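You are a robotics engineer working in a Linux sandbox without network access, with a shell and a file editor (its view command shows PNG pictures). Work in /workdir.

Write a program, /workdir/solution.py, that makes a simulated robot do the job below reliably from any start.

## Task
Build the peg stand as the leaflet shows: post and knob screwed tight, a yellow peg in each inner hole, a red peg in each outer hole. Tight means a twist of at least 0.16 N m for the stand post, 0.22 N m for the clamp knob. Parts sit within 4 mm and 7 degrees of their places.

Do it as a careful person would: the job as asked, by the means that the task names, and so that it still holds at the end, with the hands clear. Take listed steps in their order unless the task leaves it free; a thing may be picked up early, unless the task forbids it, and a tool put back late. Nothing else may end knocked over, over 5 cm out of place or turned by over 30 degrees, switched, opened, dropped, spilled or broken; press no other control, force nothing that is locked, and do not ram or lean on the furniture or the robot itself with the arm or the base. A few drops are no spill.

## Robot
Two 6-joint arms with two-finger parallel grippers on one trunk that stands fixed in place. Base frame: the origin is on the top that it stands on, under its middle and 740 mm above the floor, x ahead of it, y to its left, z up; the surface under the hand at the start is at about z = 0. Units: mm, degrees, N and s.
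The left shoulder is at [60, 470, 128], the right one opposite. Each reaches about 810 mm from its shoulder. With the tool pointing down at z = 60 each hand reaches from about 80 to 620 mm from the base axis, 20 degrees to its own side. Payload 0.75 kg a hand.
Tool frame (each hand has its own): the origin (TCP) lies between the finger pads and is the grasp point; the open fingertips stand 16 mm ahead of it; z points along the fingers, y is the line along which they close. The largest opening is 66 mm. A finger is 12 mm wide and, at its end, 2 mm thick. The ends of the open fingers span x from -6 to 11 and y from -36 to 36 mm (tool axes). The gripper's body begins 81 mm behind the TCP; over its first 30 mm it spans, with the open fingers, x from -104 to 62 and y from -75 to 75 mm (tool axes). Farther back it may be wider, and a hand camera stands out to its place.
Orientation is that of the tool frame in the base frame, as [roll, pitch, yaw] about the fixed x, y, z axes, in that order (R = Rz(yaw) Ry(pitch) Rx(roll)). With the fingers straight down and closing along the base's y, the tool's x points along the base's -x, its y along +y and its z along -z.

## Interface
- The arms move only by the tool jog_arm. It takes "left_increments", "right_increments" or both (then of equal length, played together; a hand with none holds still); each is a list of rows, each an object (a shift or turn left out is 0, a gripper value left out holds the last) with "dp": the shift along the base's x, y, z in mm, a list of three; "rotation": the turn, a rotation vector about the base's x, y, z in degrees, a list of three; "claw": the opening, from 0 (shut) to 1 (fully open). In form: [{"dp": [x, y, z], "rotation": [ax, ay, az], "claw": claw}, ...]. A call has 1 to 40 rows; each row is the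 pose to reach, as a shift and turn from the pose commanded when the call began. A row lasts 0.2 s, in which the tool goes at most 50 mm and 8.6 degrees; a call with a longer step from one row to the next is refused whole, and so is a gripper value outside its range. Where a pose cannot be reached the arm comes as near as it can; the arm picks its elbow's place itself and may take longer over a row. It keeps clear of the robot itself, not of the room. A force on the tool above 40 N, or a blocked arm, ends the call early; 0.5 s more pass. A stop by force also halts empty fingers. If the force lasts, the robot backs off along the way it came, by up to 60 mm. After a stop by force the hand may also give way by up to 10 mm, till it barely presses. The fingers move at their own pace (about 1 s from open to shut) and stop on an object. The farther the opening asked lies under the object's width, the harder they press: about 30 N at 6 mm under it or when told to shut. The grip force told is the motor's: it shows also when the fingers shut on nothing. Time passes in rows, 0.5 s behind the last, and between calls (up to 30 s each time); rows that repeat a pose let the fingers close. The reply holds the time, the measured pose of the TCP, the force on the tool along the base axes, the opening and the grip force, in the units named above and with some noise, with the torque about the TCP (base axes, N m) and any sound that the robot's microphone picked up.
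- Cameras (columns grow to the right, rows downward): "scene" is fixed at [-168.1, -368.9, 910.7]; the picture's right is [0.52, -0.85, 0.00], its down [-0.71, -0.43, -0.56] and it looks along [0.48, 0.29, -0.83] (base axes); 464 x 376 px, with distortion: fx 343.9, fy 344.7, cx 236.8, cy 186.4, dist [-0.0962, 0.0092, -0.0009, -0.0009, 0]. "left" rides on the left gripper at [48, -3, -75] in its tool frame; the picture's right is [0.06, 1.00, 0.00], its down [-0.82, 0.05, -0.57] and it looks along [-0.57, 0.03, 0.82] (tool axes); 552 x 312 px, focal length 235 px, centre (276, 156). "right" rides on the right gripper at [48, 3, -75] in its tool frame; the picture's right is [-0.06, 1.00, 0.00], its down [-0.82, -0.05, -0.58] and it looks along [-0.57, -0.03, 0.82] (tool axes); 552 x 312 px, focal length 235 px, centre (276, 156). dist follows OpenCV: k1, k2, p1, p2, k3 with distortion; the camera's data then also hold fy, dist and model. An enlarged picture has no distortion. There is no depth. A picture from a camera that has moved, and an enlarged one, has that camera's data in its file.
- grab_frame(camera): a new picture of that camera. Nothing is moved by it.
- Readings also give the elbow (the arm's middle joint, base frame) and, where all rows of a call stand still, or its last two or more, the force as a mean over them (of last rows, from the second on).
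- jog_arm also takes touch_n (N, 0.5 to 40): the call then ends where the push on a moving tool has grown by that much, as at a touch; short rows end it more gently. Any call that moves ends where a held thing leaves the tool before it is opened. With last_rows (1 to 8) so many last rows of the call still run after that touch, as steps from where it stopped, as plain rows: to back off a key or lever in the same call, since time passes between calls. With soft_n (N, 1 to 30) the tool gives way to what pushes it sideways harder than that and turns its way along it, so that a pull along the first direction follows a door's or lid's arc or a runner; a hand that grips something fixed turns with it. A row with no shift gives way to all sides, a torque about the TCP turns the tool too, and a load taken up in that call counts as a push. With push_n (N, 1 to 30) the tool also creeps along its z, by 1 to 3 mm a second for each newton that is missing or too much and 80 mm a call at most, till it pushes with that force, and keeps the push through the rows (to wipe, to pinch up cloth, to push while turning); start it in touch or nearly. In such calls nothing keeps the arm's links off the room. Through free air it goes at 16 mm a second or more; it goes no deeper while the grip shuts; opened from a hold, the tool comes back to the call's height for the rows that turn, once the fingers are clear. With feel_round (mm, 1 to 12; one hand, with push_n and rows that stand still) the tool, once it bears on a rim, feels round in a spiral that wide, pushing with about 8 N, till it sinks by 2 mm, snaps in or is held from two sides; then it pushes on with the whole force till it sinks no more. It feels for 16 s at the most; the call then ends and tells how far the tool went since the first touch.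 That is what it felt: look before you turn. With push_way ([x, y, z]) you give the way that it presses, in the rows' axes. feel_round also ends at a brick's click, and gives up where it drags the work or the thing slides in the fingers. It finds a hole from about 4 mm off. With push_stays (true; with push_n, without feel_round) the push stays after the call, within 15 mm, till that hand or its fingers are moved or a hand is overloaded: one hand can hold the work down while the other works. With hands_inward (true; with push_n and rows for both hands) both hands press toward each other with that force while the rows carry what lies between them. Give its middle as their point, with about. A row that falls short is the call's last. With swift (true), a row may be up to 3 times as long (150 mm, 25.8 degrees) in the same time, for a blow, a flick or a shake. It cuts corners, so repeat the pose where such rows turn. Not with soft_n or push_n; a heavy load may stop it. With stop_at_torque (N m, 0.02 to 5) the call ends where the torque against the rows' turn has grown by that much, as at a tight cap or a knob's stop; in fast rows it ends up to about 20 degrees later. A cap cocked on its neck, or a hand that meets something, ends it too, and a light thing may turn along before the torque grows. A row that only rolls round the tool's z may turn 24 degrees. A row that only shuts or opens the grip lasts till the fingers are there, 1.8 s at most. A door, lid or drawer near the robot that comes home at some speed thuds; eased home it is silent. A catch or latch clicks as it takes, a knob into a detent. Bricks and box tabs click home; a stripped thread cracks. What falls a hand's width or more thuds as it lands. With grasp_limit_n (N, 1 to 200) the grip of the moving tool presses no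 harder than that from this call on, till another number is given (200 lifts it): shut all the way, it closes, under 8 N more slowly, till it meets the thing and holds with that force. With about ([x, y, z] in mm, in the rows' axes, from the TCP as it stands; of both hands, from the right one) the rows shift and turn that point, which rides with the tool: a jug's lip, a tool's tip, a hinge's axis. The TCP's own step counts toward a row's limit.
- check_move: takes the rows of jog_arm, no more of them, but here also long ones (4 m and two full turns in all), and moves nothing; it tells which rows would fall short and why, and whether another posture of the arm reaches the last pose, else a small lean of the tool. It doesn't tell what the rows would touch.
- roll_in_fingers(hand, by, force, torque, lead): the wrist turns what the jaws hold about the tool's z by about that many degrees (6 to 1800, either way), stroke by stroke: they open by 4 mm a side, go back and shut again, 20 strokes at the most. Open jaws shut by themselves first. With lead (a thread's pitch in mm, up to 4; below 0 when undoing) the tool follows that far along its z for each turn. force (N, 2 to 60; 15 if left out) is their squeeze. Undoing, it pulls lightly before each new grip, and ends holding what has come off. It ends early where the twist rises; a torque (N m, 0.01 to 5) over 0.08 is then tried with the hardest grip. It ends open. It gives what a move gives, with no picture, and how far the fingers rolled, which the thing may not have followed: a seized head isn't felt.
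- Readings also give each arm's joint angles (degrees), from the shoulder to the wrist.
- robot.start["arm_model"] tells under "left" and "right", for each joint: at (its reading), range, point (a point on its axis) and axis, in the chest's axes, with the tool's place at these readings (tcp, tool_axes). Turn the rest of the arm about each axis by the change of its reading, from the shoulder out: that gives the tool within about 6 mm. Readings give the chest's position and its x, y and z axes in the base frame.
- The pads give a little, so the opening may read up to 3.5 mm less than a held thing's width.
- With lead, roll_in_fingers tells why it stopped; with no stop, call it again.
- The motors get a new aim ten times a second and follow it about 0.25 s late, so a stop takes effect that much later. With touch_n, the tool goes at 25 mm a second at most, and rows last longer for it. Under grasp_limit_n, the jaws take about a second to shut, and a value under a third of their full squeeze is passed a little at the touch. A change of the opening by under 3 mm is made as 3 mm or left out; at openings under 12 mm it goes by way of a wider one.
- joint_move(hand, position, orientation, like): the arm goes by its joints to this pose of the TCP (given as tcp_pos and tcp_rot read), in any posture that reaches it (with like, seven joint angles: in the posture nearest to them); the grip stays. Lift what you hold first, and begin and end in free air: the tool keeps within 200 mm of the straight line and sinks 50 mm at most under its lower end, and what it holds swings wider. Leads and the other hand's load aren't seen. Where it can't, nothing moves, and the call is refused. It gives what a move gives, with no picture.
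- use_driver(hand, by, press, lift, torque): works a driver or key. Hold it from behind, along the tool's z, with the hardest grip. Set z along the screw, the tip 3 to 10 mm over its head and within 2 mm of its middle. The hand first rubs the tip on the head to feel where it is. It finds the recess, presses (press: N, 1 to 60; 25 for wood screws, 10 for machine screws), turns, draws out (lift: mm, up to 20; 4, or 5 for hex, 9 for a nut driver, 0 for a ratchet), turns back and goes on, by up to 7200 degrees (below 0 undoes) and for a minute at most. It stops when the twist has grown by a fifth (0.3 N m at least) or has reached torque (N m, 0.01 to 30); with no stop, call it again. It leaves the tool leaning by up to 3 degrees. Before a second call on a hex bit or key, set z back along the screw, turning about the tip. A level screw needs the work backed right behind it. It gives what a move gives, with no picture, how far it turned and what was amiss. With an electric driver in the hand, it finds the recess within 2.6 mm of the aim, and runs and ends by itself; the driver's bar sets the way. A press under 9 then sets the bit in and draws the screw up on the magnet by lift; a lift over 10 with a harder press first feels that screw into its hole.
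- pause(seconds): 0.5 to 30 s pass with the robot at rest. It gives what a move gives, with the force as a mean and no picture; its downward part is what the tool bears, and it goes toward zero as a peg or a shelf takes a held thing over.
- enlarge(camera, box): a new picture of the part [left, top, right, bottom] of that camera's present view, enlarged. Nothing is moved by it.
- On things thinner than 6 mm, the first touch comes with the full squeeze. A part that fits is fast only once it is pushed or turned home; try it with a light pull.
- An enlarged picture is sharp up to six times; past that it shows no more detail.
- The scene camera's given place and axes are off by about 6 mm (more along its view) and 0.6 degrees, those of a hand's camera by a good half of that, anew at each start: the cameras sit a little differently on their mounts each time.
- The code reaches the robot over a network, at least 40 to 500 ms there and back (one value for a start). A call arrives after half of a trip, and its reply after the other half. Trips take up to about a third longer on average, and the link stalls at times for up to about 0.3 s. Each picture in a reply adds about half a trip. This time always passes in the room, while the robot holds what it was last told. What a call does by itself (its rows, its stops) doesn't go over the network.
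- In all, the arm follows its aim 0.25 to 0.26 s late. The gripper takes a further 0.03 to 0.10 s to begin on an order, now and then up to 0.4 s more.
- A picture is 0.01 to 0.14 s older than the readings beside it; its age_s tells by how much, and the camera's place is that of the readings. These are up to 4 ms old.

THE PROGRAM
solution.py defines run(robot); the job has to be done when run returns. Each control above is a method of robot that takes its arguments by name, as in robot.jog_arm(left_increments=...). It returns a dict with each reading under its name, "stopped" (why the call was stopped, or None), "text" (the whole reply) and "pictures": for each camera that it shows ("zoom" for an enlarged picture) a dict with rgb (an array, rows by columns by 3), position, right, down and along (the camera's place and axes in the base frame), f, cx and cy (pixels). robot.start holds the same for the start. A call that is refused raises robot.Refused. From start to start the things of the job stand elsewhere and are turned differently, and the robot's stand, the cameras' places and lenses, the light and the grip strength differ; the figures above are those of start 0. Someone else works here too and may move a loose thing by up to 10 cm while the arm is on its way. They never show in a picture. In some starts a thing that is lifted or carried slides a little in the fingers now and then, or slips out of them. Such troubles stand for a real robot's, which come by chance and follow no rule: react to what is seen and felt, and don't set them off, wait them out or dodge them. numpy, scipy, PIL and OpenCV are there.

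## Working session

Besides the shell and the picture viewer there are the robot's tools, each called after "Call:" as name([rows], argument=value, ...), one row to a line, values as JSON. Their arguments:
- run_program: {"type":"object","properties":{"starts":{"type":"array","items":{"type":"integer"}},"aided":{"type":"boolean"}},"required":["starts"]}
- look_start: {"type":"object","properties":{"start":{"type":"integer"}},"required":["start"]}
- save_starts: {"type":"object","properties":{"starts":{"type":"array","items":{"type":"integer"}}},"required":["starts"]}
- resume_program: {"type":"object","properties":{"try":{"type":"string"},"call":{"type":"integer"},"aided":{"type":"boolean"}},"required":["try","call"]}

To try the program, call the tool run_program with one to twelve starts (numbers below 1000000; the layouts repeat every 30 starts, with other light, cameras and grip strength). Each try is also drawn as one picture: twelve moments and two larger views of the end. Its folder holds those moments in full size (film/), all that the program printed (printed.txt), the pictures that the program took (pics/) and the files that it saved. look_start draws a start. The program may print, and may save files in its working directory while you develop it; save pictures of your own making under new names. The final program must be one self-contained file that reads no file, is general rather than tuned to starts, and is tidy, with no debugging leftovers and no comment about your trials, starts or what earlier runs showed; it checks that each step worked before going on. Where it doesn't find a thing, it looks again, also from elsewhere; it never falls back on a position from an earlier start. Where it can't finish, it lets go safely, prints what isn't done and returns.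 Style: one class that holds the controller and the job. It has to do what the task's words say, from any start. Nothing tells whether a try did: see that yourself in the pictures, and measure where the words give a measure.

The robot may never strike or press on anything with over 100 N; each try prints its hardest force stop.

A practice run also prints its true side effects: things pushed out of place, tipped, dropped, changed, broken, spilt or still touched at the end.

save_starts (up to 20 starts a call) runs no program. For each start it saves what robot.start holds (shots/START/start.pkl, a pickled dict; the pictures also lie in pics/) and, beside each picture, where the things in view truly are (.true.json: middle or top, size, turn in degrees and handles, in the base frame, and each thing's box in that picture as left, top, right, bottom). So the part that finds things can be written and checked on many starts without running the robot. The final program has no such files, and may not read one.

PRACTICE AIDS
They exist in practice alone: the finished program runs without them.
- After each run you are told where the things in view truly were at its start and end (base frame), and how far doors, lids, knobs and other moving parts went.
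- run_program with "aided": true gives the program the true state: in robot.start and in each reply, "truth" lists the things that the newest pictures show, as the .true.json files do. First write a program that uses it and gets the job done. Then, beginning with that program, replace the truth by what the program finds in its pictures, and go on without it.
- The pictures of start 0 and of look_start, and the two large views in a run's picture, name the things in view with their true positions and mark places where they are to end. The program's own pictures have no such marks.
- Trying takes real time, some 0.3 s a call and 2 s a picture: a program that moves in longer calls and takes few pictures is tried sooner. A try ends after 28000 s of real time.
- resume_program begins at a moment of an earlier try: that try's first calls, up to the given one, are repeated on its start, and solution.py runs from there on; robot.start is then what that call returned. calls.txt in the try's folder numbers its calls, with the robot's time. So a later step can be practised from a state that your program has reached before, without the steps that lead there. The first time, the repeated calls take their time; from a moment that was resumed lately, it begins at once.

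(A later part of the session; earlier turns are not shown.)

Call:
resume_program(try="010_start12", call=107, aided=true)

```text
start 12: the program ran to its end; ended at 309 s after 116 calls; force stops 0; side effects: drip foot is still touched; drip post is still touched; picture: runs/013_start12/film.png
truly, at the start (base frame, mm): weighted foot middle [314.0, -30.0, 28.0], turned 79.0 degrees; arm hub middle [388.0, 109.0, 25.0], turned -77.0 degrees; peg arm middle [197.0, 158.0, 10.0], turned 10.0 degrees; yellow hanging peg middle [220.0, -193.0, 46.0], turned -94.0 degrees; red hanging peg middle [213.0, -293.0, 46.0], turned -94.0 degrees; peg arm middle [203.0, 323.0, 14.0], turned -96.0 degrees; yellow hanging peg middle [281.0, -248.0, 46.0], turned -94.0 degrees; red hanging peg middle [217.0, -243.0, 46.0], turned -94.0 degrees; peg arm middle [337.0, 259.0, 27.0], turned 131.0 degrees; yellow hanging peg middle [274.0, -348.0, 46.0], turned -94.0 degrees; red hanging peg middle [285.0, -198.0, 46.0], turned -94.0 degrees; peg arm middle [461.0, 307.0, 14.0], turned -96.0 degrees; yellow hanging peg middle [209.0, -343.0, 46.0], turned -94.0 degrees; red hanging peg middle [278.0, -298.0, 46.0], turned -94.0 degrees; stand post middle [339.0, -218.0, 131.0], turned 76.0 degrees; clamp knob middle [341.0, -292.0, 18.0], turned -129.0 degrees
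truly, at the end (base frame, mm): weighted foot middle [273.0, -68.0, 28.0], turned 77.0 degrees; arm hub middle [387.0, 108.0, 25.0], turned -77.0 degrees; peg arm middle [197.0, 158.0, 10.0], turned 10.0 degrees; yellow hanging peg middle [220.0, -194.0, 46.0], turned -94.0 degrees; red hanging peg middle [212.0, -293.0, 46.0], turned -94.0 degrees; peg arm middle [203.0, 323.0, 14.0], turned -96.0 degrees; yellow hanging peg middle [281.0, -249.0, 46.0], turned -94.0 degrees; red hanging peg middle [216.0, -244.0, 46.0], turned -94.0 degrees; peg arm middle [336.0, 258.0, 27.0], turned 131.0 degrees; yellow hanging peg middle [273.0, -348.0, 46.0], turned -94.0 degrees; red hanging peg middle [284.0, -199.0, 46.0], turned -94.0 degrees; peg arm middle [460.0, 306.0, 14.0], turned -97.0 degrees; red hanging peg middle [277.0, -298.0, 46.0], turned -94.0 degrees; stand post middle [272.0, -68.0, 157.0], turned 76.0 degrees; clamp knob middle [340.0, -292.0, 18.0], turned -129.0 degrees; peg stand board middle [354.0, -14.0, 27.0], turned -94.0 degrees
```

```bash
cd /workdir && cat runs/013_start12/log.txt | cut -c1-230 | grep -v "see left\|see right"
```

```text
[111 148s] post-foot [-0.   0.1 30.4] [ 0.3 -0.2 -0. ] in tool [1.4 0.3 8.5] [([274.0, -68.0, 161.0], 77.0, 0)] [([274.0, -68.0, 28.0], 78.0, 0)]
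[120 159s] hold [ 1.7 -0.9  3.4] [-0.6  0.2  0.5] F [-1.1  2.8 17.5] M [-13.  -3.  -1.]
[121 161s] hold [ 1.7 -0.9  3.4] [-0.6  0.2  0.5] F [-0.4  3.2 17.8] M [-7. -3.  3.]
[122 161s] post-foot [-0.1 -0.1 30.4] [ 0. -0. -0.] in tool [1.  0.2 8.5] [([274.0, -68.0, 161.0], 77.0, 0)] [([274.0, -68.0, 28.0], 78.0, 0)]
[125 162s] post-foot [ 0.1 -0.1 30.4] [ 0.2 -0.1 -0. ] in tool [1.6 0.6 8.8] [([274.0, -68.0, 161.0], 77.0, 0)] [([274.0, -68.0, 28.0], 78.0, 0)]
[128 165s] post-foot [ 0.   0.3 30.5] [-0.  -0.2  0. ] in tool [-1.  -1.3  9.1] [([274.0, -68.0, 161.0], 76.0, 0)] [([274.0, -68.0, 28.0], 78.0, 0)]
[131 168s] post-foot [ 0.2  0.  30.4] [ 0.3 -0.  -0. ] in tool [2.6 2.  9.5] [([274.0, -68.0, 161.0], 77.0, 0)] [([274.0, -68.0, 28.0], 78.0, 0)]
[134 171s] post-foot [ 0.1  0.2 30.5] [-0.   0.1 -0. ] in tool [-3.2 -0.7  8. ] [([274.0, -68.0, 161.0], 77.0, 0)] [([274.0, -68.0, 28.0], 78.0, 0)]
[137 174s] post-foot [ 0.1 -0.1 30.5] [ 0.2 -0.  -0. ] in tool [5.1 5.7 4. ] [([274.0, -68.0, 161.0], 77.0, 0)] [([274.0, -68.0, 28.0], 78.0, 0)]
[140 177s] post-foot [-0.1  0.4 30.5] [-0.   0.1 -0. ] in tool [ 1.2 -4.6  8. ] [([274.0, -68.0, 161.0], 77.0, 0)] [([274.0, -68.0, 28.0], 78.0, 0)]
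[140 177s] mount [ 53.6   4.9 -79.2] [-35.1   0.2  93.3] [2.3 0.1 0.1]
[140 177s] checkpoint held call 140
[144 182s] post-foot [-0.   0.1 30.5] [-0.  0. -0.] in tool [-5.9 -4.1  6.7] [([274.0, -68.0, 161.0], 77.0, 0)] [([274.0, -68.0, 28.0], 78.0, 0)]
[148 186s] centred [0.4 0.9 2.9] [ 0.9 -0.4 -0.2]
[149 188s] grip 31.1 F [-1.4 -4.1 -0.8] M [ 16. -10.   1.]
[150 192s] stroke 0.29 [ 0.4 -1.   2.4] [ F [-0.2  0.5  1.2] M [-11. -22.  10.]
[151 197s] stroke 150.02 [ 0.3 -0.3  1.6] [ F [-2.4 -3.9 -0.2] M [-2. 11. 10.]
[152 197s] post-foot [-0.   0.  29.5] [-0.  0. -0.] in tool [ 0.2 -0.4 11.7] [([274.0, -68.0, 160.0], 138.0, 0)] [([274.0, -68.0, 28.0], 78.0, 0)]
[158 205s] post-foot [ 0.   0.2 29.4] [0.  0.1 0. ] in tool [-1.5  0.3 11.4] [([274.0, -68.0, 160.0], 137.0, 0)] [([274.0, -68.0, 28.0], 78.0, 0)]
[162 209s] centred [ 1.1 -0.2 -0.7] [-0.1 -0.4  0.1]
[163 211s] grip 31.0 F [ 3.2  6.9 -0.3] M [-15.   8.  13.]
[164 215s] stroke -0.11 [ 0.1 -0.1 -0.2] [ F [1.  1.4 5.3] M [-2. 26. 12.]
[165 220s] stroke 149.71 [ 0.1  0.1 -0.8] [ F [3.4 5.5 6.7] M [-5. 27. 11.]
[166 220s] post-foot [ 0.1  0.1 28.3] [-0.  0. -0.] in tool [ 0.7 -0.8  9.3] [([274.0, -68.0, 159.0], -163.0, 0)] [([274.0, -68.0, 28.0], 78.0, 0)]
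[172 227s] post-foot [-0.3 -0.1 28.3] [0.  0.1 0. ] in tool [-2.4  1.1  3.5] [([274.0, -68.0, 159.0], -163.0, 0)] [([274.0, -68.0, 28.0], 78.0, 0)]
[176 232s] centred [-0.4  0.2  0.8] [ 0.1  0.2 -0.2]
[177 234s] grip 31.0 F [-2.6 -5.   0.6] M [-20.  -3.   1.]
[178 239s] stroke -0.0 [-0.5 -1.4 -0.3] [ F [-5.4 -9.9 -0.9] M [12. 16. 14.]
[179 243s] stroke 149.83 [-0.1  0.9 -0.9] [ F [-1.  -0.8  0.3] M [-4. -1. 11.]
[180 243s] post-foot [-0.2 -0.1 27.3] [-0. -0.  0.] in tool [-0.1 -0.6  9.1] [([274.0, -68.0, 158.0], -102.0, 0)] [([274.0, -68.0, 28.0], 78.0, 0)]
[186 251s] post-foot [ 0.2  0.2 28.2] [0.1 0.1 0. ] in tool [-2.   1.   4.1] [([274.0, -68.0, 158.0], -102.0, 0)] [([274.0, -68.0, 28.0], 78.0, 0)]
[190 256s] centred [-0.4  1.6 -2.6] [0.2 0.1 0. ]
[191 258s] grip 31.0 F [-0.6  1.2 -0.1] M [ -5. -20. -12.]
[192 262s] stroke -0.75 [-0.3 -0.3 -2.2] [ F [ 0.4 -1.6  0.9] M [ 6. 12.  8.]
[193 270s] stroke 148.75 [-0.8  1.1 -2.5] [ F [0.7 1.2 1.8] M [-13.  14.  28.]
[194 270s] post-foot [-0.1 -0.  26.6] [-0. -0.  0.] in tool [-0.3 -0.6  8.2] [([273.0, -67.0, 157.0], 76.0, 0)] [([273.0, -68.0, 28.0], 78.0, 0)]
[200 277s] post-foot [ 0.2  0.2 27.2] [0.1 0.1 0. ] in tool [-2.   2.3 16.1] [([273.0, -67.0, 157.0], 76.0, 0)] [([273.0, -67.0, 28.0], 78.0, 0)]
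[204 282s] centred [ 0.3 -0.1  0.1] [-0.   0.1 -0. ]
[205 283s] grip 31.1 F [ 0.9  2.5 -0.1] M [  2. -10.  -4.]
[206 285s]   <jog_arm> stopped in row 3 (right hand): the torque grew by the amount asked; the commanded pose is now the measured one stopped in row 3 (right hand): the torque grew by the amount asked; the commanded pose is now th
[206 285s] stroke -132.45 [1.6 0.2 0.4] [  0 F [0.6 0.8 0.5] M [ -6.   5. -27.]
[207 285s] post-foot [-0.  -0.  26.6] [-0.  0. -0.] in tool [-2.2 -0.7 10. ] [([273.0, -68.0, 157.0], 76.0, 0)] [([273.0, -67.0, 28.0], 78.0, 0)]
[207 285s] checkpoint stop call 207
[209 288s] more 12 1.55 F [2.5 5.5 4.1] M [-15.  -3.  35.] 11.5
[210 290s] more 12 3.01 F [-0.8 -2.1  0.7] M [  4. -10.  30.] 11.8
[211 291s] more 12 3.28 F [-0.6 -3.3  0.2] M [15. -9. 23.] 11.6
[212 293s] more 12 3.22 F [ 1.6  0.3 -0.4] M [23. -5. 29.] 10.6
[213 295s] more 12 2.91 F [ 2.1  1.  -0.1] M [16. -5. 31.] 10.6
[214 296s] more 12 2.76 F [ 1.9 -1.1  0.1] M [23. -6. 37.] 11.0
[215 296s] post-foot [ 0.  -0.  26.6] [0. 0. 0.] in tool [-6.2 -1.   9.8] [([273.0, -68.0, 157.0], 76.0, 0)] [([273.0, -68.0, 28.0], 77.0, 0)]
[217 300s] more 200 2.61 F [ 3.   0.3 -0.4] M [17. -5. 38.] 18.2
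[218 302s] more 200 3.33 F [ 1.4 -1.8  0.4] M [29. -6. 32.] 17.4
[219 304s] more 200 3.01 F [7.2 8.2 8. ] M [-19.  13.  27.] 17.1
[220 305s] more 200 3.42 F [ 0.9 -4.  -0.7] M [ 40. -20.   7.] 19.7
[221 307s] more 200 2.29 F [7.4 6.3 7.4] M [-15.  11.  49.] 19.3
[222 309s] more 200 3.62 F [ 2.5 -0.8  0.4] M [-16.  -6.  19.] 17.4
[223 309s] post-foot [ 0.   0.  26.6] [0. 0. 0.] in tool [-11.7  -0.9   9.5] [([272.0, -68.0, 157.0], 76.0, 0)] [([273.0, -68.0, 28.0], 77.0, 0)]
```

```bash
cd /workdir; ls -la . src runs | head -100; wc -l src/*.py *.py
```

```text
.:
total 157052
drwxr-xr-x  9 agent agent      4096 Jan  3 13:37 .
drwxr-xr-x 22 root  root       4096 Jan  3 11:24 ..
drwxr-xr-x  2 agent agent      4096 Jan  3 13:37 __pycache__
-rw-r--r--  1 agent agent       935 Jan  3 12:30 an1.py
-rw-r--r--  1 agent agent       952 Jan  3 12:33 an2.py
-rw-r--r--  1 agent agent      1664 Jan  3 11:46 dev.py
-rw-r--r--  1 agent agent      4929 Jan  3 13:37 devjob.py
-rw-r--r--  1 agent agent      3220 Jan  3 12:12 fing.py
-rw-r--r--  1 agent agent      3441 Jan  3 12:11 geom.py
-rw-r--r--  1 agent agent     94085 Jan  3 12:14 ident.pkl
-rw-r--r--  1 agent agent      3452 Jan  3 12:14 ident.py
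-rw-r--r--  1 agent agent      1707 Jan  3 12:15 ident2.py
-rw-r--r--  1 agent agent      1118 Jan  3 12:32 ident3.py
-rw-r--r--  1 agent agent      1101 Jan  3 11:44 lay.py
-rw-r--r--  1 agent agent       933 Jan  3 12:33 lay2.py
-rw-r--r--  1 agent agent       619 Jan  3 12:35 lib.py
-rw-r--r--  1 agent agent       452 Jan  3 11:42 mont.py
-rw-r--r--  1 agent agent       825 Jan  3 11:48 mt.py
-rw-r--r--  1 agent agent 160613678 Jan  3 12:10 obs.pkl
-rw-r--r--  1 agent agent      1159 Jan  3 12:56 ortho.py
drwxr-xr-x  2 agent agent      4096 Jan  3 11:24 pics
drwxr-xr-x 17 agent agent      4096 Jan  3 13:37 runs
-rw-r--r--  1 agent agent      3473 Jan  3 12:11 shapefit.py
drwxr-xr-x 32 agent agent      4096 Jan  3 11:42 shots
-rw-r--r--  1 agent agent      2377 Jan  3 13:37 solution.py
drwxr-xr-x  2 agent agent      4096 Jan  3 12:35 src
drwxr-xr-x  3 agent agent      4096 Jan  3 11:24 start0
drwxr-xr-x  2 agent agent      4096 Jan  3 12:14 v

runs:
total 68
drwxr-xr-x 17 agent agent 4096 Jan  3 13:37 .
drwxr-xr-x  9 agent agent 4096 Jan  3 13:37 ..
drwxr-xr-x  4 agent agent 4096 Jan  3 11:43 003_start0
drwxr-xr-x  4 agent agent 4096 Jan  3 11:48 004_start0
drwxr-xr-x  4 agent agent 4096 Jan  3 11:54 005_start0
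drwxr-xr-x  4 agent agent 4096 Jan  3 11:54 005_start10
drwxr-xr-x  4 agent agent 4096 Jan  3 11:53 005_start2
drwxr-xr-x  4 agent agent 4096 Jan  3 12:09 006_start13
drwxr-xr-x  4 agent agent 4096 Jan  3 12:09 006_start4
drwxr-xr-x  4 agent agent 4096 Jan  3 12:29 007_start0
drwxr-xr-x  4 agent agent 4096 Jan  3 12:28 007_start2
drwxr-xr-x  5 agent agent 4096 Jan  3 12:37 008_start12
drwxr-xr-x  5 agent agent 4096 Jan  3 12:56 009_start12
drwxr-xr-x  5 agent agent 4096 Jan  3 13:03 010_start12
drwxr-xr-x  5 agent agent 4096 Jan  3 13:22 011_start12
drwxr-xr-x  5 agent agent 4096 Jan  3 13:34 012_start12
drwxr-xr-x  5 agent agent 4096 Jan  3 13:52 013_start12

src:
total 60
drwxr-xr-x 2 agent agent  4096 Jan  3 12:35 .
drwxr-xr-x 9 agent agent  4096 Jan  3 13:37 ..
-rw-r--r-- 1 agent agent  2630 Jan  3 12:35 a_geo.py
-rw-r--r-- 1 agent agent  8098 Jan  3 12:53 b_shape.py
-rw-r--r-- 1 agent agent  7352 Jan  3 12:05 c_vision.py
-rw-r--r-- 1 agent agent  5369 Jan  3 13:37 d_kin.py
-rw-r--r-- 1 agent agent  7618 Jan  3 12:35 e_world.py
-rw-r--r-- 1 agent agent 13758 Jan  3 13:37 g_job.py
  110 src/a_geo.py
  161 src/b_shape.py
  141 src/c_vision.py
  110 src/d_kin.py
  177 src/e_world.py
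  247 src/g_job.py
   15 an1.py
   14 an2.py
   35 dev.py
   76 devjob.py
   57 fing.py
   55 geom.py
   52 ident.py
   29 ident2.py
   19 ident3.py
   19 lay.py
   14 lay2.py
   11 lib.py
   11 mont.py
   15 mt.py
   16 ortho.py
   59 shapefit.py
   36 solution.py
 1479 total
```

```bash
cd /workdir; cat src/a_geo.py src/b_shape.py
```

```text
import functools
import itertools
import math
from types import SimpleNamespace as Record

import cv2
import numpy as np
from scipy import ndimage
from scipy.spatial import ConvexHull, cKDTree
from scipy.spatial.transform import Rotation

X, Y, Z = np.eye(3)
DEG = math.pi / 180


# ---------------------------------------------------------------- rigid motions (mm, radians)

def unit(v):
    v = np.asarray(v, float)
    return v / (np.linalg.norm(v, axis=-1, keepdims=True) + 1e-12)


def norm(v):
    return float(np.linalg.norm(v))


def turn(vector):
    return cv2.Rodrigues(np.asarray(vector, float))[0]


def turn_vector(R):
    return Rotation.from_matrix(R[:3, :3]).as_rotvec()


def pose(p=(0, 0, 0), R=None):
    T = np.eye(4)
    T[:3, 3] = p
    if R is not None:
        T[:3, :3] = R
    return T


def spin(axis, angle, through=(0, 0, 0)):
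    R = turn(np.asarray(axis, float) * angle)
    return pose(through - R @ through, R)


def inverse(T):
    return pose(-T[:3, :3].T @ T[:3, 3], T[:3, :3].T)


def carry(T, points):
    return np.asarray(points, float) @ T[:3, :3].T + T[:3, 3]


def shifted(T, by):
    return pose(T[:3, 3] + by, T[:3, :3])


def nudge(delta):
    return pose(delta[:3], turn(delta[3:]))


def cross_matrix(v):
    return np.array([[0, -v[2], v[1]], [v[2], 0, -v[0]], [-v[1], v[0], 0]])


def adjoint(T):
    A = np.zeros((6, 6))
    A[:3, :3] = A[3:, 3:] = T[:3, :3]
    A[:3, 3:] = cross_matrix(T[:3, 3]) @ T[:3, :3]
    return A


def angle_between(a, b):
    return math.acos(np.clip(unit(a) @ unit(b), -1, 1))


def shortest_turn(a, b):
    axis = np.cross(a, b)
    if norm(axis) < 1e-9:
        axis = np.cross(a, X if abs(unit(a)[0]) < 0.9 else Y)
    return turn(unit(axis) * angle_between(a, b))


def bearing(v):
    return math.atan2(v[1], v[0])


def wrap(angle, period=2 * math.pi):
    return (angle + period / 2) % period - period / 2


def spread(mm, degrees):
    """Standard deviations of a pose: three shifts, then three turns."""
    return np.r_[np.broadcast_to(mm, 3), np.broadcast_to(degrees, 3) * DEG].astype(float)


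def between(A, B, share):
    return pose(A[:3, 3] + share * (B[:3, 3] - A[:3, 3]), turn(share * turn_vector(B @ inverse(A))) @ A[:3, :3])


def gap_between(A, B):
    """How far two poses are apart: distance and angle."""
    return norm(B[:3, 3] - A[:3, 3]), norm(turn_vector(B @ inverse(A)))


def pointing(azimuth, tilt=0.0, roll=0.0):
    """A tool's axes: fingers down, then swung up by tilt toward the azimuth, and rolled about themselves."""
    return turn(Z * azimuth) @ turn(-Y * tilt) @ np.diag([-1.0, 1.0, -1.0]) @ turn(Z * roll)


# ---------------------------------------------------------------- solid models

def block(x0, x1, y0, y1, z0, z1):
    return np.array(list(itertools.product((x0, x1), (y0, y1), (z0, z1))), float)


def ring(radius, z, count, centre=(0, 0)):
    a = np.arange(count) * 2 * math.pi / count
    return np.c_[centre[0] + radius * np.cos(a), centre[1] + radius * np.sin(a), np.full(count, float(z))]


def faces(corners):
    """The planes n.p + d <= 0 that bound the convex hull of these points."""
    planes = ConvexHull(corners).equations
    return planes[np.unique(planes.round(4), axis=0, return_index=True)[1]]


def stack_faces(solids):
    planes = [faces(s) for s in solids]
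    most = max(map(len, planes))
    return np.array([np.vstack([p, np.repeat(p[:1], most - len(p), 0)]) for p in planes], np.float32)


def clearance(planes, points):
    """How far each point lies outside the nearest solid (a lower bound; negative inside)."""
    points = np.asarray(points, np.float32)
    return (planes[..., :3] @ points.T + planes[..., 3:]).max(1).min(0)


def ray_entry(planes, eye, points, shrink=0.0):
    """Where the rays from eye (0) through points (1) first enter a solid; inf where they miss."""
    slope = planes[..., :3] @ np.asarray(points - eye, np.float32).T
    slope[slope == 0] = 1e-9
    t = -(planes[..., :3] @ np.asarray(eye, np.float32) + planes[..., 3] + np.float32(shrink))[..., None] / slope
    enter = np.where(slope < 0, t, -np.inf).max(1)
    leave = np.where(slope > 0, t, np.inf).min(1)
    return np.where((enter < leave) & (leave > 0), enter, np.inf).min(0)


def block_edges(blocks, pockets):
    """Points and directions along the real creases of a union of blocks less pockets."""
    solid = stack_faces(blocks)
    hollow = stack_faces(pockets) if pockets else None
    points, ways = [], []
    for corners in blocks + pockets:
        for i, j in itertools.combinations(range(8), 2):
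            if i ^ j not in (1, 2, 4):
                continue
            a, b = corners[i], corners[j]
            count = max(2, int(norm(b - a)))
            p = a + np.outer((np.arange(count) + 0.5) / count, b - a)
            u, v = (unit(corners[i ^ bit] - a) for bit in (1, 2, 4) if bit != i ^ j)
            filled = 0
            for su, sv in itertools.product((-0.05, 0.05), repeat=2):
                probe = p + su * u + sv * v
                inside = clearance(solid, probe) < 0
                filled = filled + (inside if hollow is None else inside & (clearance(hollow, probe) > 0))
            points.append(p[filled % 2 == 1])
            ways.append(np.tile(unit(b - a), (len(points[-1]), 1)))
    return points, ways


def skin(solids, step):
    """Points all over the surfaces of convex solids, about a step apart."""
    points = []
    for corners in solids:
        for triangle in corners[ConvexHull(corners).simplices]:
            count = 1 + int(np.linalg.norm(triangle - np.roll(triangle, 1, 0), axis=1).max() / (0.7 * step))
            weights = np.array([(i, j, count - i - j) for i in range(count + 1) for j in range(count + 1 - i)])
            points.append(weights @ triangle / count)
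    points = np.vstack([*solids, *points])
    return points[np.unique((points / step).round(), axis=0, return_index=True)[1]]


def shape(tint, profile=(), blocks=(), pockets=(), circles=()):
    """A part as blocks, a turned profile of (radius, z) about its z axis, and marked circles."""
    blocks, pockets = list(blocks), list(pockets)
    drums = [(a, b) for a, b in zip(profile, profile[1:]) if b[1] > a[1]]
    points, ways = block_edges(blocks, pockets) if blocks else ([], [])
    for radius, z, *centre in [*profile, *circles]:
        centre = np.array(centre or (0, 0))
        points.append(ring(radius, z, max(12, int(6.3 * radius)), centre))
        ways.append(unit(np.cross(Z, points[-1] - [*centre, z])))
    solids = blocks + [np.vstack([ring(*a, 20), ring(*b, 20)]) for a, b in drums]
    corners, points = np.vstack(solids), np.vstack(points)
    return Record(tint=np.array(tint, np.float32), drums=drums, points=points, ways=np.vstack(ways),
                  solids=solids, planes=stack_faces(solids), corners=corners,
                  middle=(corners.min(0) + corners.max(0)) / 2, radius=norm(np.ptp(corners, axis=0)) / 2)


GREEN, WHITE, RED, YELLOW, BLACK = (-1, 1, 0), (0.2, 0.3, 0.5), (1, -1, 0), (0.5, 0.5, -1), (-0.33,) * 3
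QUARTERS = [spin(Z, k * math.pi / 2) for k in range(4)]
PEG_PROFILE = [(5, 0), (7, 5), (7, 42.4), (8.25, 42.4), (8.25, 48.3), (12.5, 61.6), (12.5, 72.2), (9.2, 76)]
SHAPES = {
    "foot": shape(GREEN, [(85, 0), (85, 12), (24, 12), (12, 26), (3.6, 26), (3.6, 40)],
                  circles=[(85, 21.7), (81, 21.7)]),
    "post": shape(WHITE, [(11, 0), (11, 192), (16, 198), (16, 200), (4, 200), (4, 246)]),
    "hub": shape(GREEN, [(10.4, 21.6), (10.4, 34)], circles=[(4.4, 34), (4.4, 0)],
                 blocks=[carry(Q, block(-29, 29, -8.5, 8.5, 0, 22)) for Q in QUARTERS[:2]],
                 pockets=[carry(Q, block(11.8, 25.4, -5.4, 5.4, 4, 22)) for Q in QUARTERS]),
    "knob": shape(GREEN, [(24.2, 0.2), (24.2, 4.1), (15.9, 4.1), (15.9, 19.6)], circles=[(4.2, 19.6), (4.2, 0.2)]),
    "arm": shape(WHITE, circles=[(8.9, z, x, 0) for z in (-0.3, -11.6) for x in (63, 115)],
                 blocks=[block(33, 133, -13.5, 13.5, -11.6, -0.3), block(0, 33, -7.4, 7.4, -11.6, -0.3),
                         block(0, 12.9, -5.1, 5.1, -28, -11.6)]),
    "red": shape(RED, PEG_PROFILE),
    "yellow": shape(YELLOW, PEG_PROFILE),
}
for _model in SHAPES.values():
    _model.skin = np.vstack([skin(_model.solids, max(5.0, _model.radius / 16)), _model.points[::5]])

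PALM = [block(-36, 36, -75, 75, -135, -81), block(-104, -36, -28, 28, -135, -81), block(30, 62, -16, 16, -112, -66),
        block(-36, 36, -36, 36, -235, -135)]
HAND_MIDDLE, HAND_RADIUS = -105 * Z, 140.0
FOREARM_BLOCK = block(-36, 36, -36, 36, -20, 300)
FOREARM_FACES, FOREARM_SKIN = stack_faces([FOREARM_BLOCK]), skin([FOREARM_BLOCK], 15.0)
TRUNK = [np.vstack([ring(45, 0, 12), ring(45, 500, 12, (-60, 0))]),
         *(np.vstack([ring(95, 0, 12, (60, y)), ring(70, 170, 12, (60, y))]) for y in (-470, 470))]
MAT_TOP, CELL = 8.0, 30.0


def taper(opening, side, sections):
    """A piece of one finger in the tool's frame, from its cross sections {z: (x range, y range past the opening)}."""
    return np.array([[sections[z][0][i], side * (opening / 2 + sections[z][1][j]), z]
                     for i in (0, 1) for j in (0, 1) for z in sections])


@functools.lru_cache(maxsize=None)
def gripper(opening):
    """The model of a hand at this opening; the edges that it shows are those of its fingertips."""
    tip, middle, root = ((-3.0, 7.0), (-0.1, 1.55)), ((-24, 19), (5.8, 28.5)), ((-28, 26), (3, 40))
    fingers = [taper(opening, side, {-44: middle, 16: tip}) for side in (1, -1)]
    model = shape(BLACK, blocks=fingers)
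    shown = model.points[:, 2] > -25
    model.points, model.ways = model.points[shown], model.ways[shown]
    fingers += [taper(opening, side, {-81: root, -42: (middle[0], root[1])}) for side in (1, -1)]
    model.fingers, model.body = stack_faces(fingers), stack_faces(fingers + PALM)
    model.outline = np.vstack(fingers + PALM)
    return model


@functools.lru_cache(maxsize=None)
def gripper_skin(opening):
    return skin(list(gripper(opening).outline.reshape(-1, 8, 3)), 10.0)


def cloud(points):
    """Points sorted into cells, so that the far ones can be passed over."""
    cells = np.floor(points / CELL).astype(int)
    _, first, cell = np.unique(cells @ [1, 1000, 1000000], return_index=True, return_inverse=True)
    return Record(points=points, cell=cell, centres=(cells[first] + 0.5) * CELL)


def gap_to(planes, T, obstacles, limit):
    """The clearance, up to a limit, between solids at T and a cloud."""
    back = inverse(T)
    near = clearance(planes, carry(back, obstacles.centres)) < limit + 0.87 * CELL
    if not near.any():
        return limit
    return min(limit, float(clearance(planes, carry(back, obstacles.points[near[obstacles.cell]])).min()))
```

```bash
cd /workdir; cat src/c_vision.py src/d_kin.py
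```

```text
# ---------------------------------------------------------------- pictures and edges

def make_view(picture):
    R = np.c_[picture["right"], picture["down"], picture["along"]].astype(float)
    u, _, vt = np.linalg.svd(R)
    rgb = cv2.GaussianBlur(np.asarray(picture["rgb"], np.float32), (0, 0), 0.8)
    return Record(rgb=rgb, f=float(picture["f"]), centre=np.array([picture["cx"], picture["cy"]]) - 0.5,
                  size=np.array(rgb.shape[1::-1]), told=pose(picture["position"], u @ vt))


def project(view, points):
    """Pixels of points given in the camera's frame."""
    return points[..., :2] / np.maximum(points[..., 2:], 1e-3) * view.f + view.centre


def sight_lines(view, pixels):
    pixels = np.asarray(pixels, float)
    return np.concatenate([(pixels - view.centre) / view.f, np.ones(pixels.shape[:-1] + (1,))], -1)


def sample(image, pixels):
    flat = np.asarray(pixels, np.float32).reshape(len(pixels), -1, 2)
    values = cv2.remap(image, flat, None, cv2.INTER_LINEAR, borderMode=cv2.BORDER_REPLICATE)
    return values.reshape(pixels.shape[:-1] + image.shape[2:])


def contour_lines(model, eye):
    """Points and directions along the lines where the turned surfaces curve out of sight."""
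    points, ways = [], []
    off_axis = math.hypot(eye[0], eye[1])
    for (r0, z0), (r1, z1) in model.drums:
        radius = r0 + (r1 - r0) * (eye[2] - z0) / (z1 - z0)
        if abs(radius) >= off_axis:
            continue
        for side in (-1, 1):
            a = bearing(eye) + side * math.acos(radius / off_axis)
            p0, p1 = (np.array([r * math.cos(a), r * math.sin(a), z]) for r, z in ((r0, z0), (r1, z1)))
            count = max(1, int(norm(p1 - p0)))
            points.append(p0 + np.outer((np.arange(count) + 0.5) / count, p1 - p0))
            ways.append(np.tile(unit(p1 - p0), (count, 1)))
    return points, ways


def visible_edges(view, model, T, screens=(), most=260):
    """The edge points of a model at T (in the camera's frame) that no (planes, pose) of screens hides."""
    eye = inverse(T)[:3, 3]
    points, ways = contour_lines(model, eye)
    points, ways = np.vstack([model.points, *points]), np.vstack([model.ways, *ways])
    seen = carry(T, points)
    pixels = project(view, seen)
    along = project(view, seen + 0.1 * ways @ T[:3, :3].T) - pixels
    stretch = np.linalg.norm(along, axis=1) * 10
    keep = (seen[:, 2] > 15) & (pixels > 3).all(1) & (pixels < view.size - 4).all(1)
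    keep &= stretch > 0.15 * view.f / np.maximum(seen[:, 2], 1)
    length = np.cumsum(np.where(keep, stretch, 0))
    keep &= np.diff(length // max(2.5, length[-1] / (2 * most)), prepend=0) > 0
    index = np.flatnonzero(keep)
    if len(index):
        index = index[ray_entry(model.planes, eye, points[index], 0.25) > 1]
    normals = unit(along[index][:, ::-1] * [1, -1])
    whole = len(index)
    for planes, S in screens:
        if len(index):
            to_screen = inverse(S)
            free = ray_entry(planes, to_screen[:3, 3], carry(to_screen, seen[index]), -0.6) > 1 - 2.0 / seen[index, 2]
            index, normals = index[free], normals[free]
    if len(index) < 6:
        return None
    scale = view.f / seen[index, 2]
    aside = normals * np.maximum(1.5, 0.6 * scale)[:, None]
    covered = [np.isfinite(ray_entry(model.planes, eye, carry(inverse(T), sight_lines(view, pixels[index] + s * aside))))
               for s in (-1, 1)]
    normals[covered[1] & ~covered[0]] *= -1
    return Record(points=points[index], pixels=pixels[index], normals=normals, outer=covered[0] != covered[1],
                  scale=scale, share=len(index) / whole, tint=model.tint)


def edge_strength(edges, step, level):
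    """How much a colour step across each edge point looks like the part's edge (0 to 1)."""
    change = step / (level + 25)
    grey = change.mean(-1, keepdims=True)
    size = np.sqrt(grey[..., 0] ** 2 + 2 * ((change - grey) ** 2).sum(-1))
    shape_ = (-1,) + (1,) * (size.ndim - 1)
    wrong_way = edges.outer.reshape(shape_) & (change @ edges.tint > 0.15 * size)
    return size, size ** 2 / (size ** 2 + 0.05 ** 2) * np.where(wrong_way, 0.25, 1.0)


def trace_edges(view, edges, reach, slide=(0, 0)):
    """Looks across each edge point for up to three colour steps within reach (pixels)."""
    offsets = np.arange(-reach - 3, reach + 4)
    tangents = edges.normals[:, ::-1] * [1, -1]
    base = edges.pixels + slide
    grid = (base[:, None, None] + offsets[:, None, None] * edges.normals[:, None, None]
            + np.array([-1.5, 0, 1.5])[:, None] * tangents[:, None, None])
    line = sample(view.rgb, grid).mean(2)
    step = line[:, 2:] - line[:, :-2]
    size, strength = edge_strength(edges, step, ndimage.uniform_filter1d(line, 7, axis=1)[:, 1:-1])
    raw = np.linalg.norm(step, axis=-1)
    left, mid, right = raw[:, :-2], raw[:, 1:-1], raw[:, 2:]
    place = offsets[2:-2] + np.clip(0.5 * (left - right) / np.minimum(left - 2 * mid + right, -1e-6), -0.6, 0.6)
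    strength = np.where((mid >= left) & (mid > right), strength[:, 1:-1], 0)
    best = np.argsort(-strength * (1 + size[:, 1:-1]) / (1 + (place / reach) ** 2), axis=1)[:, :3]
    edges.found = (base * edges.normals).sum(1)[:, None] + np.take_along_axis(place, best, 1)
    edges.weight = np.take_along_axis(strength, best, 1)


def best_slide(view, edge_sets, covariance):
    """The shift in the picture, within its likely range, at which the edges fit best."""
    reach = np.clip(3 * np.sqrt(np.diag(covariance)), 3, 70)
    stride = max(1.0, reach.max() / 20)
    shifts = np.stack(np.meshgrid(*(np.arange(-r, r + 0.1, stride) for r in reach)), -1).reshape(-1, 2)
    soft = cv2.GaussianBlur(view.rgb, (0, 0), 0.6 * stride + 0.4)
    score, count = 0, 0
    for edges in edge_sets:
        every = slice(None, None, 1 + len(edges.pixels) * len(edge_sets) // 160)
        few = Record(outer=edges.outer[every], tint=edges.tint)
        grid = edges.pixels[every, None] + shifts
        aside = edges.normals[every, None] * (0.7 * stride + 0.8)
        beyond, within = sample(soft, grid + aside), sample(soft, grid - aside)
        size = edge_strength(few, beyond - within, (beyond + within) / 2)
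        gain = size[1] * size[0] / (size[0] + 0.12) * np.where(few.outer, 1.0, 0.6)[:, None]
        score, count = score + gain.sum(0), count + len(gain)
    distance = np.einsum("ni,ij,nj->n", shifts, np.linalg.inv(covariance + np.eye(2)), shifts)
    return shifts[np.argmax(score / count * np.exp(-distance / 60))]


def edge_equations(view, edges, T, blur):
    """Normal equations for a small motion of the part in the camera's frame, and the share of edges that fit."""
    seen = carry(T, edges.points)
    miss = edges.found - (project(view, seen) * edges.normals).sum(1)[:, None]
    width = np.hypot(blur, 0.2 * edges.scale)
    odds = edges.weight * np.exp(-0.5 * (miss / width[:, None]) ** 2)
    trust = odds.sum(1) / (odds.sum(1) + 0.12)
    miss = (odds * miss).sum(1) / (odds.sum(1) + 1e-9)
    push = np.c_[edges.normals, -(edges.normals * seen[:, :2]).sum(1) / seen[:, 2]] * (view.f / seen[:, 2:])
    rows = np.c_[push, np.cross(seen, push)]
    weight = trust * min(1.0, 40 / len(miss)) / ((0.5 * blur) ** 2 + (0.12 * edges.scale) ** 2)
    edges.trust, edges.miss = trust, miss
    return (rows.T * weight) @ rows, rows.T @ (weight * miss), float(trust.mean())


# ---------------------------------------------------------------- the arms

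HANDS = ("left", "right")
SHOULDER = {"left": np.array([60.0, 470.0, 128.0]), "right": np.array([60.0, -470.0, 128.0])}
MIRROR = {"left": np.array([-1, 1, 1, -1, 1, -1]), "right": np.ones(6)}
UPPER_ARM, FOREARM, HAND_LENGTH = np.array([59.55, 0.0, 300.0]), 300.0, 199.7
JOINT_RANGE = np.array([[-172, 172], [-101, 68], [20, 175], [-172, 172], [-103, 124], [-172, 172]]) * DEG
FRICTION = np.array([0.36, 0.55, 0.45, 0.18, 0.12, 0.36]) * DEG  # how far a moving joint trails its command
GIVE = np.array([0.6, 0.15, 0.14, 0.9, 0.55, 0]) * DEG  # how far a joint gives for each N m
# What the readings don't know: joint offsets, flex for each N m, the base's pose, and a rest that changes on the way.
ARM_ERRORS = np.r_[np.array([2, 1.5, 2, 4, 3, 2, 0.08, 0.2, 0.4, 0.4]) * DEG, spread((6, 4, 2), (0.3, 0.5, 0.3)),
                   spread(0.7, 0.12)]
LEVERS = np.array([450, 450, 350, 170, 200, 90])  # about how far (mm) the hand sweeps for a radian of each joint
TRAVEL_ROOM = 22.0


def other_hand(hand):
    return HANDS[1 - HANDS.index(hand)]


def chain(hand, q):
    """For joint angles q: the tool's pose, a point on each joint's axis, and the axes."""
    R, p = np.eye(3), SHOULDER[hand]
    points, axes = [], []
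    for angle, axis, link in zip(q, (Z, Y, Y, Z, Y, Z), (0 * Z, UPPER_ARM, FOREARM * Z, 0 * Z, 0 * Z, HAND_LENGTH * Z)):
        points.append(p)
        axes.append(R @ axis)
        R = R @ turn(axis * angle)
        p = p + R @ link
    return pose(p, R), np.array(points), np.array(axes)


def forearm_pose(hand, q):
    _, points, axes = chain(hand, q)
    return pose(points[2], np.c_[np.cross(axes[2], axes[3]), axes[2], axes[3]])


def postures(hand, T):
    """The joint angles (elbow up; both ways of the wrist) that give the tool this pose, in or out of range."""
    wrist = T[:3, 3] - HAND_LENGTH * T[:3, 2] - SHOULDER[hand]
    upper, span = norm(UPPER_ARM), norm(wrist)
    bend = (span ** 2 - upper ** 2 - FOREARM ** 2) / (2 * upper * FOREARM)
    if abs(bend) > 1:
        return []
    bend = math.acos(bend)
    kink = math.atan2(UPPER_ARM[0], UPPER_ARM[2])
    lean = (math.atan2(math.hypot(*wrist[:2]), wrist[2])
            - math.atan2(FOREARM * math.sin(bend), upper + FOREARM * math.cos(bend)))
    waist = bearing(wrist)
    R = (turn(Z * waist) @ turn(Y * (lean + bend))).T @ T[:3, :3]
    return [np.array([waist, lean - kink, bend + kink, math.atan2(s * R[1, 2], s * R[0, 2]),
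                      s * math.acos(np.clip(R[2, 2], -1, 1)), math.atan2(s * R[2, 1], -s * R[2, 0])]) for s in (1, -1)]


def gravity_moments(tool, points, axes):
    """The moment (N m) of the arm's own weight about each joint."""
    centres = np.array([(points[1] + points[2]) / 2, (points[2] + points[3]) / 2, carry(tool, [-8, 0, -115])])
    masses = np.array([0.8, 0.75, 0.9]) * (np.arange(6)[:, None] <= [1, 2, 5])
    levers = masses @ centres - masses.sum(1)[:, None] * points
    return (axes[:, 1] * levers[:, 0] - axes[:, 0] * levers[:, 1]) * 9.81e-3


def joint_command(hand, q, lag):
    """The pose to command so that the joints come to rest at q, each trailing by lag."""
    return chain(hand, q + lag - GIVE * gravity_moments(*chain(hand, q)))[0]


def strain(hand, q, force):
    """By how much the joints' commands must lead for the tool to press with this force."""
    tool, points, axes = chain(hand, q)
    return GIVE * (np.cross(axes, tool[:3, 3] - points) @ force) / 1000


def sharpen(hand, q, told):
    """Joint readings made finer with the reading of the tool's pose."""
    tool, points, axes = chain(hand, q)
    per_mm = 0.3 * DEG
    rows = np.vstack([np.cross(axes, tool[:3, 3] - points).T * per_mm, axes.T, np.eye(6)])
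    miss = np.r_[(told[:3, 3] - tool[:3, 3]) * per_mm, turn_vector(told @ inverse(tool)), np.zeros(6)]
    return q + np.linalg.lstsq(rows, miss, rcond=None)[0]


def joint_effects(hand, q):
    return np.c_[np.eye(6), np.diag(gravity_moments(*chain(hand, q)))[:, 1:5]]


def true_tool(arm, errors, q=None):
    """The tool's true pose at the readings q, and the twists by which the arm's errors move it."""
    effects = arm.effects if q is None else joint_effects(arm.hand, q)
    tool, points, axes = chain(arm.hand, (arm.q if q is None else q) + effects @ errors[:10])
    shoulder = pose(SHOULDER[arm.hand])
    T = shoulder @ nudge(errors[10:16]) @ inverse(shoulder) @ tool @ arm.residue
    T = pose(T[:3, 3] + errors[16:19], turn(errors[19:]) @ T[:3, :3])
    return T, np.c_[np.vstack([np.cross(points, axes).T, axes.T]) @ effects, adjoint(shoulder), adjoint(pose(T[:3, 3]))]


def reach(arm, T, near=None, margin=0.0):
    """The readings, nearest to near first, at which the tool is truly at T with each joint margin inside its range."""
    near = arm.q if near is None else near
    shoulder = pose(SHOULDER[arm.hand])
    T = pose(T[:3, 3] - arm.errors[16:19], turn(-arm.errors[19:]) @ T[:3, :3])
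    T = shoulder @ inverse(nudge(arm.errors[10:16])) @ inverse(shoulder) @ T @ inverse(arm.residue)
    found = []
    for q in postures(arm.hand, T):
        q = wrap(q - joint_effects(arm.hand, q) @ arm.errors[:10])
        if (q > JOINT_RANGE[:, 0] + margin).all() and (q < JOINT_RANGE[:, 1] - margin).all():
            found.append(q)
    return sorted(found, key=lambda q: norm(q - near))
```

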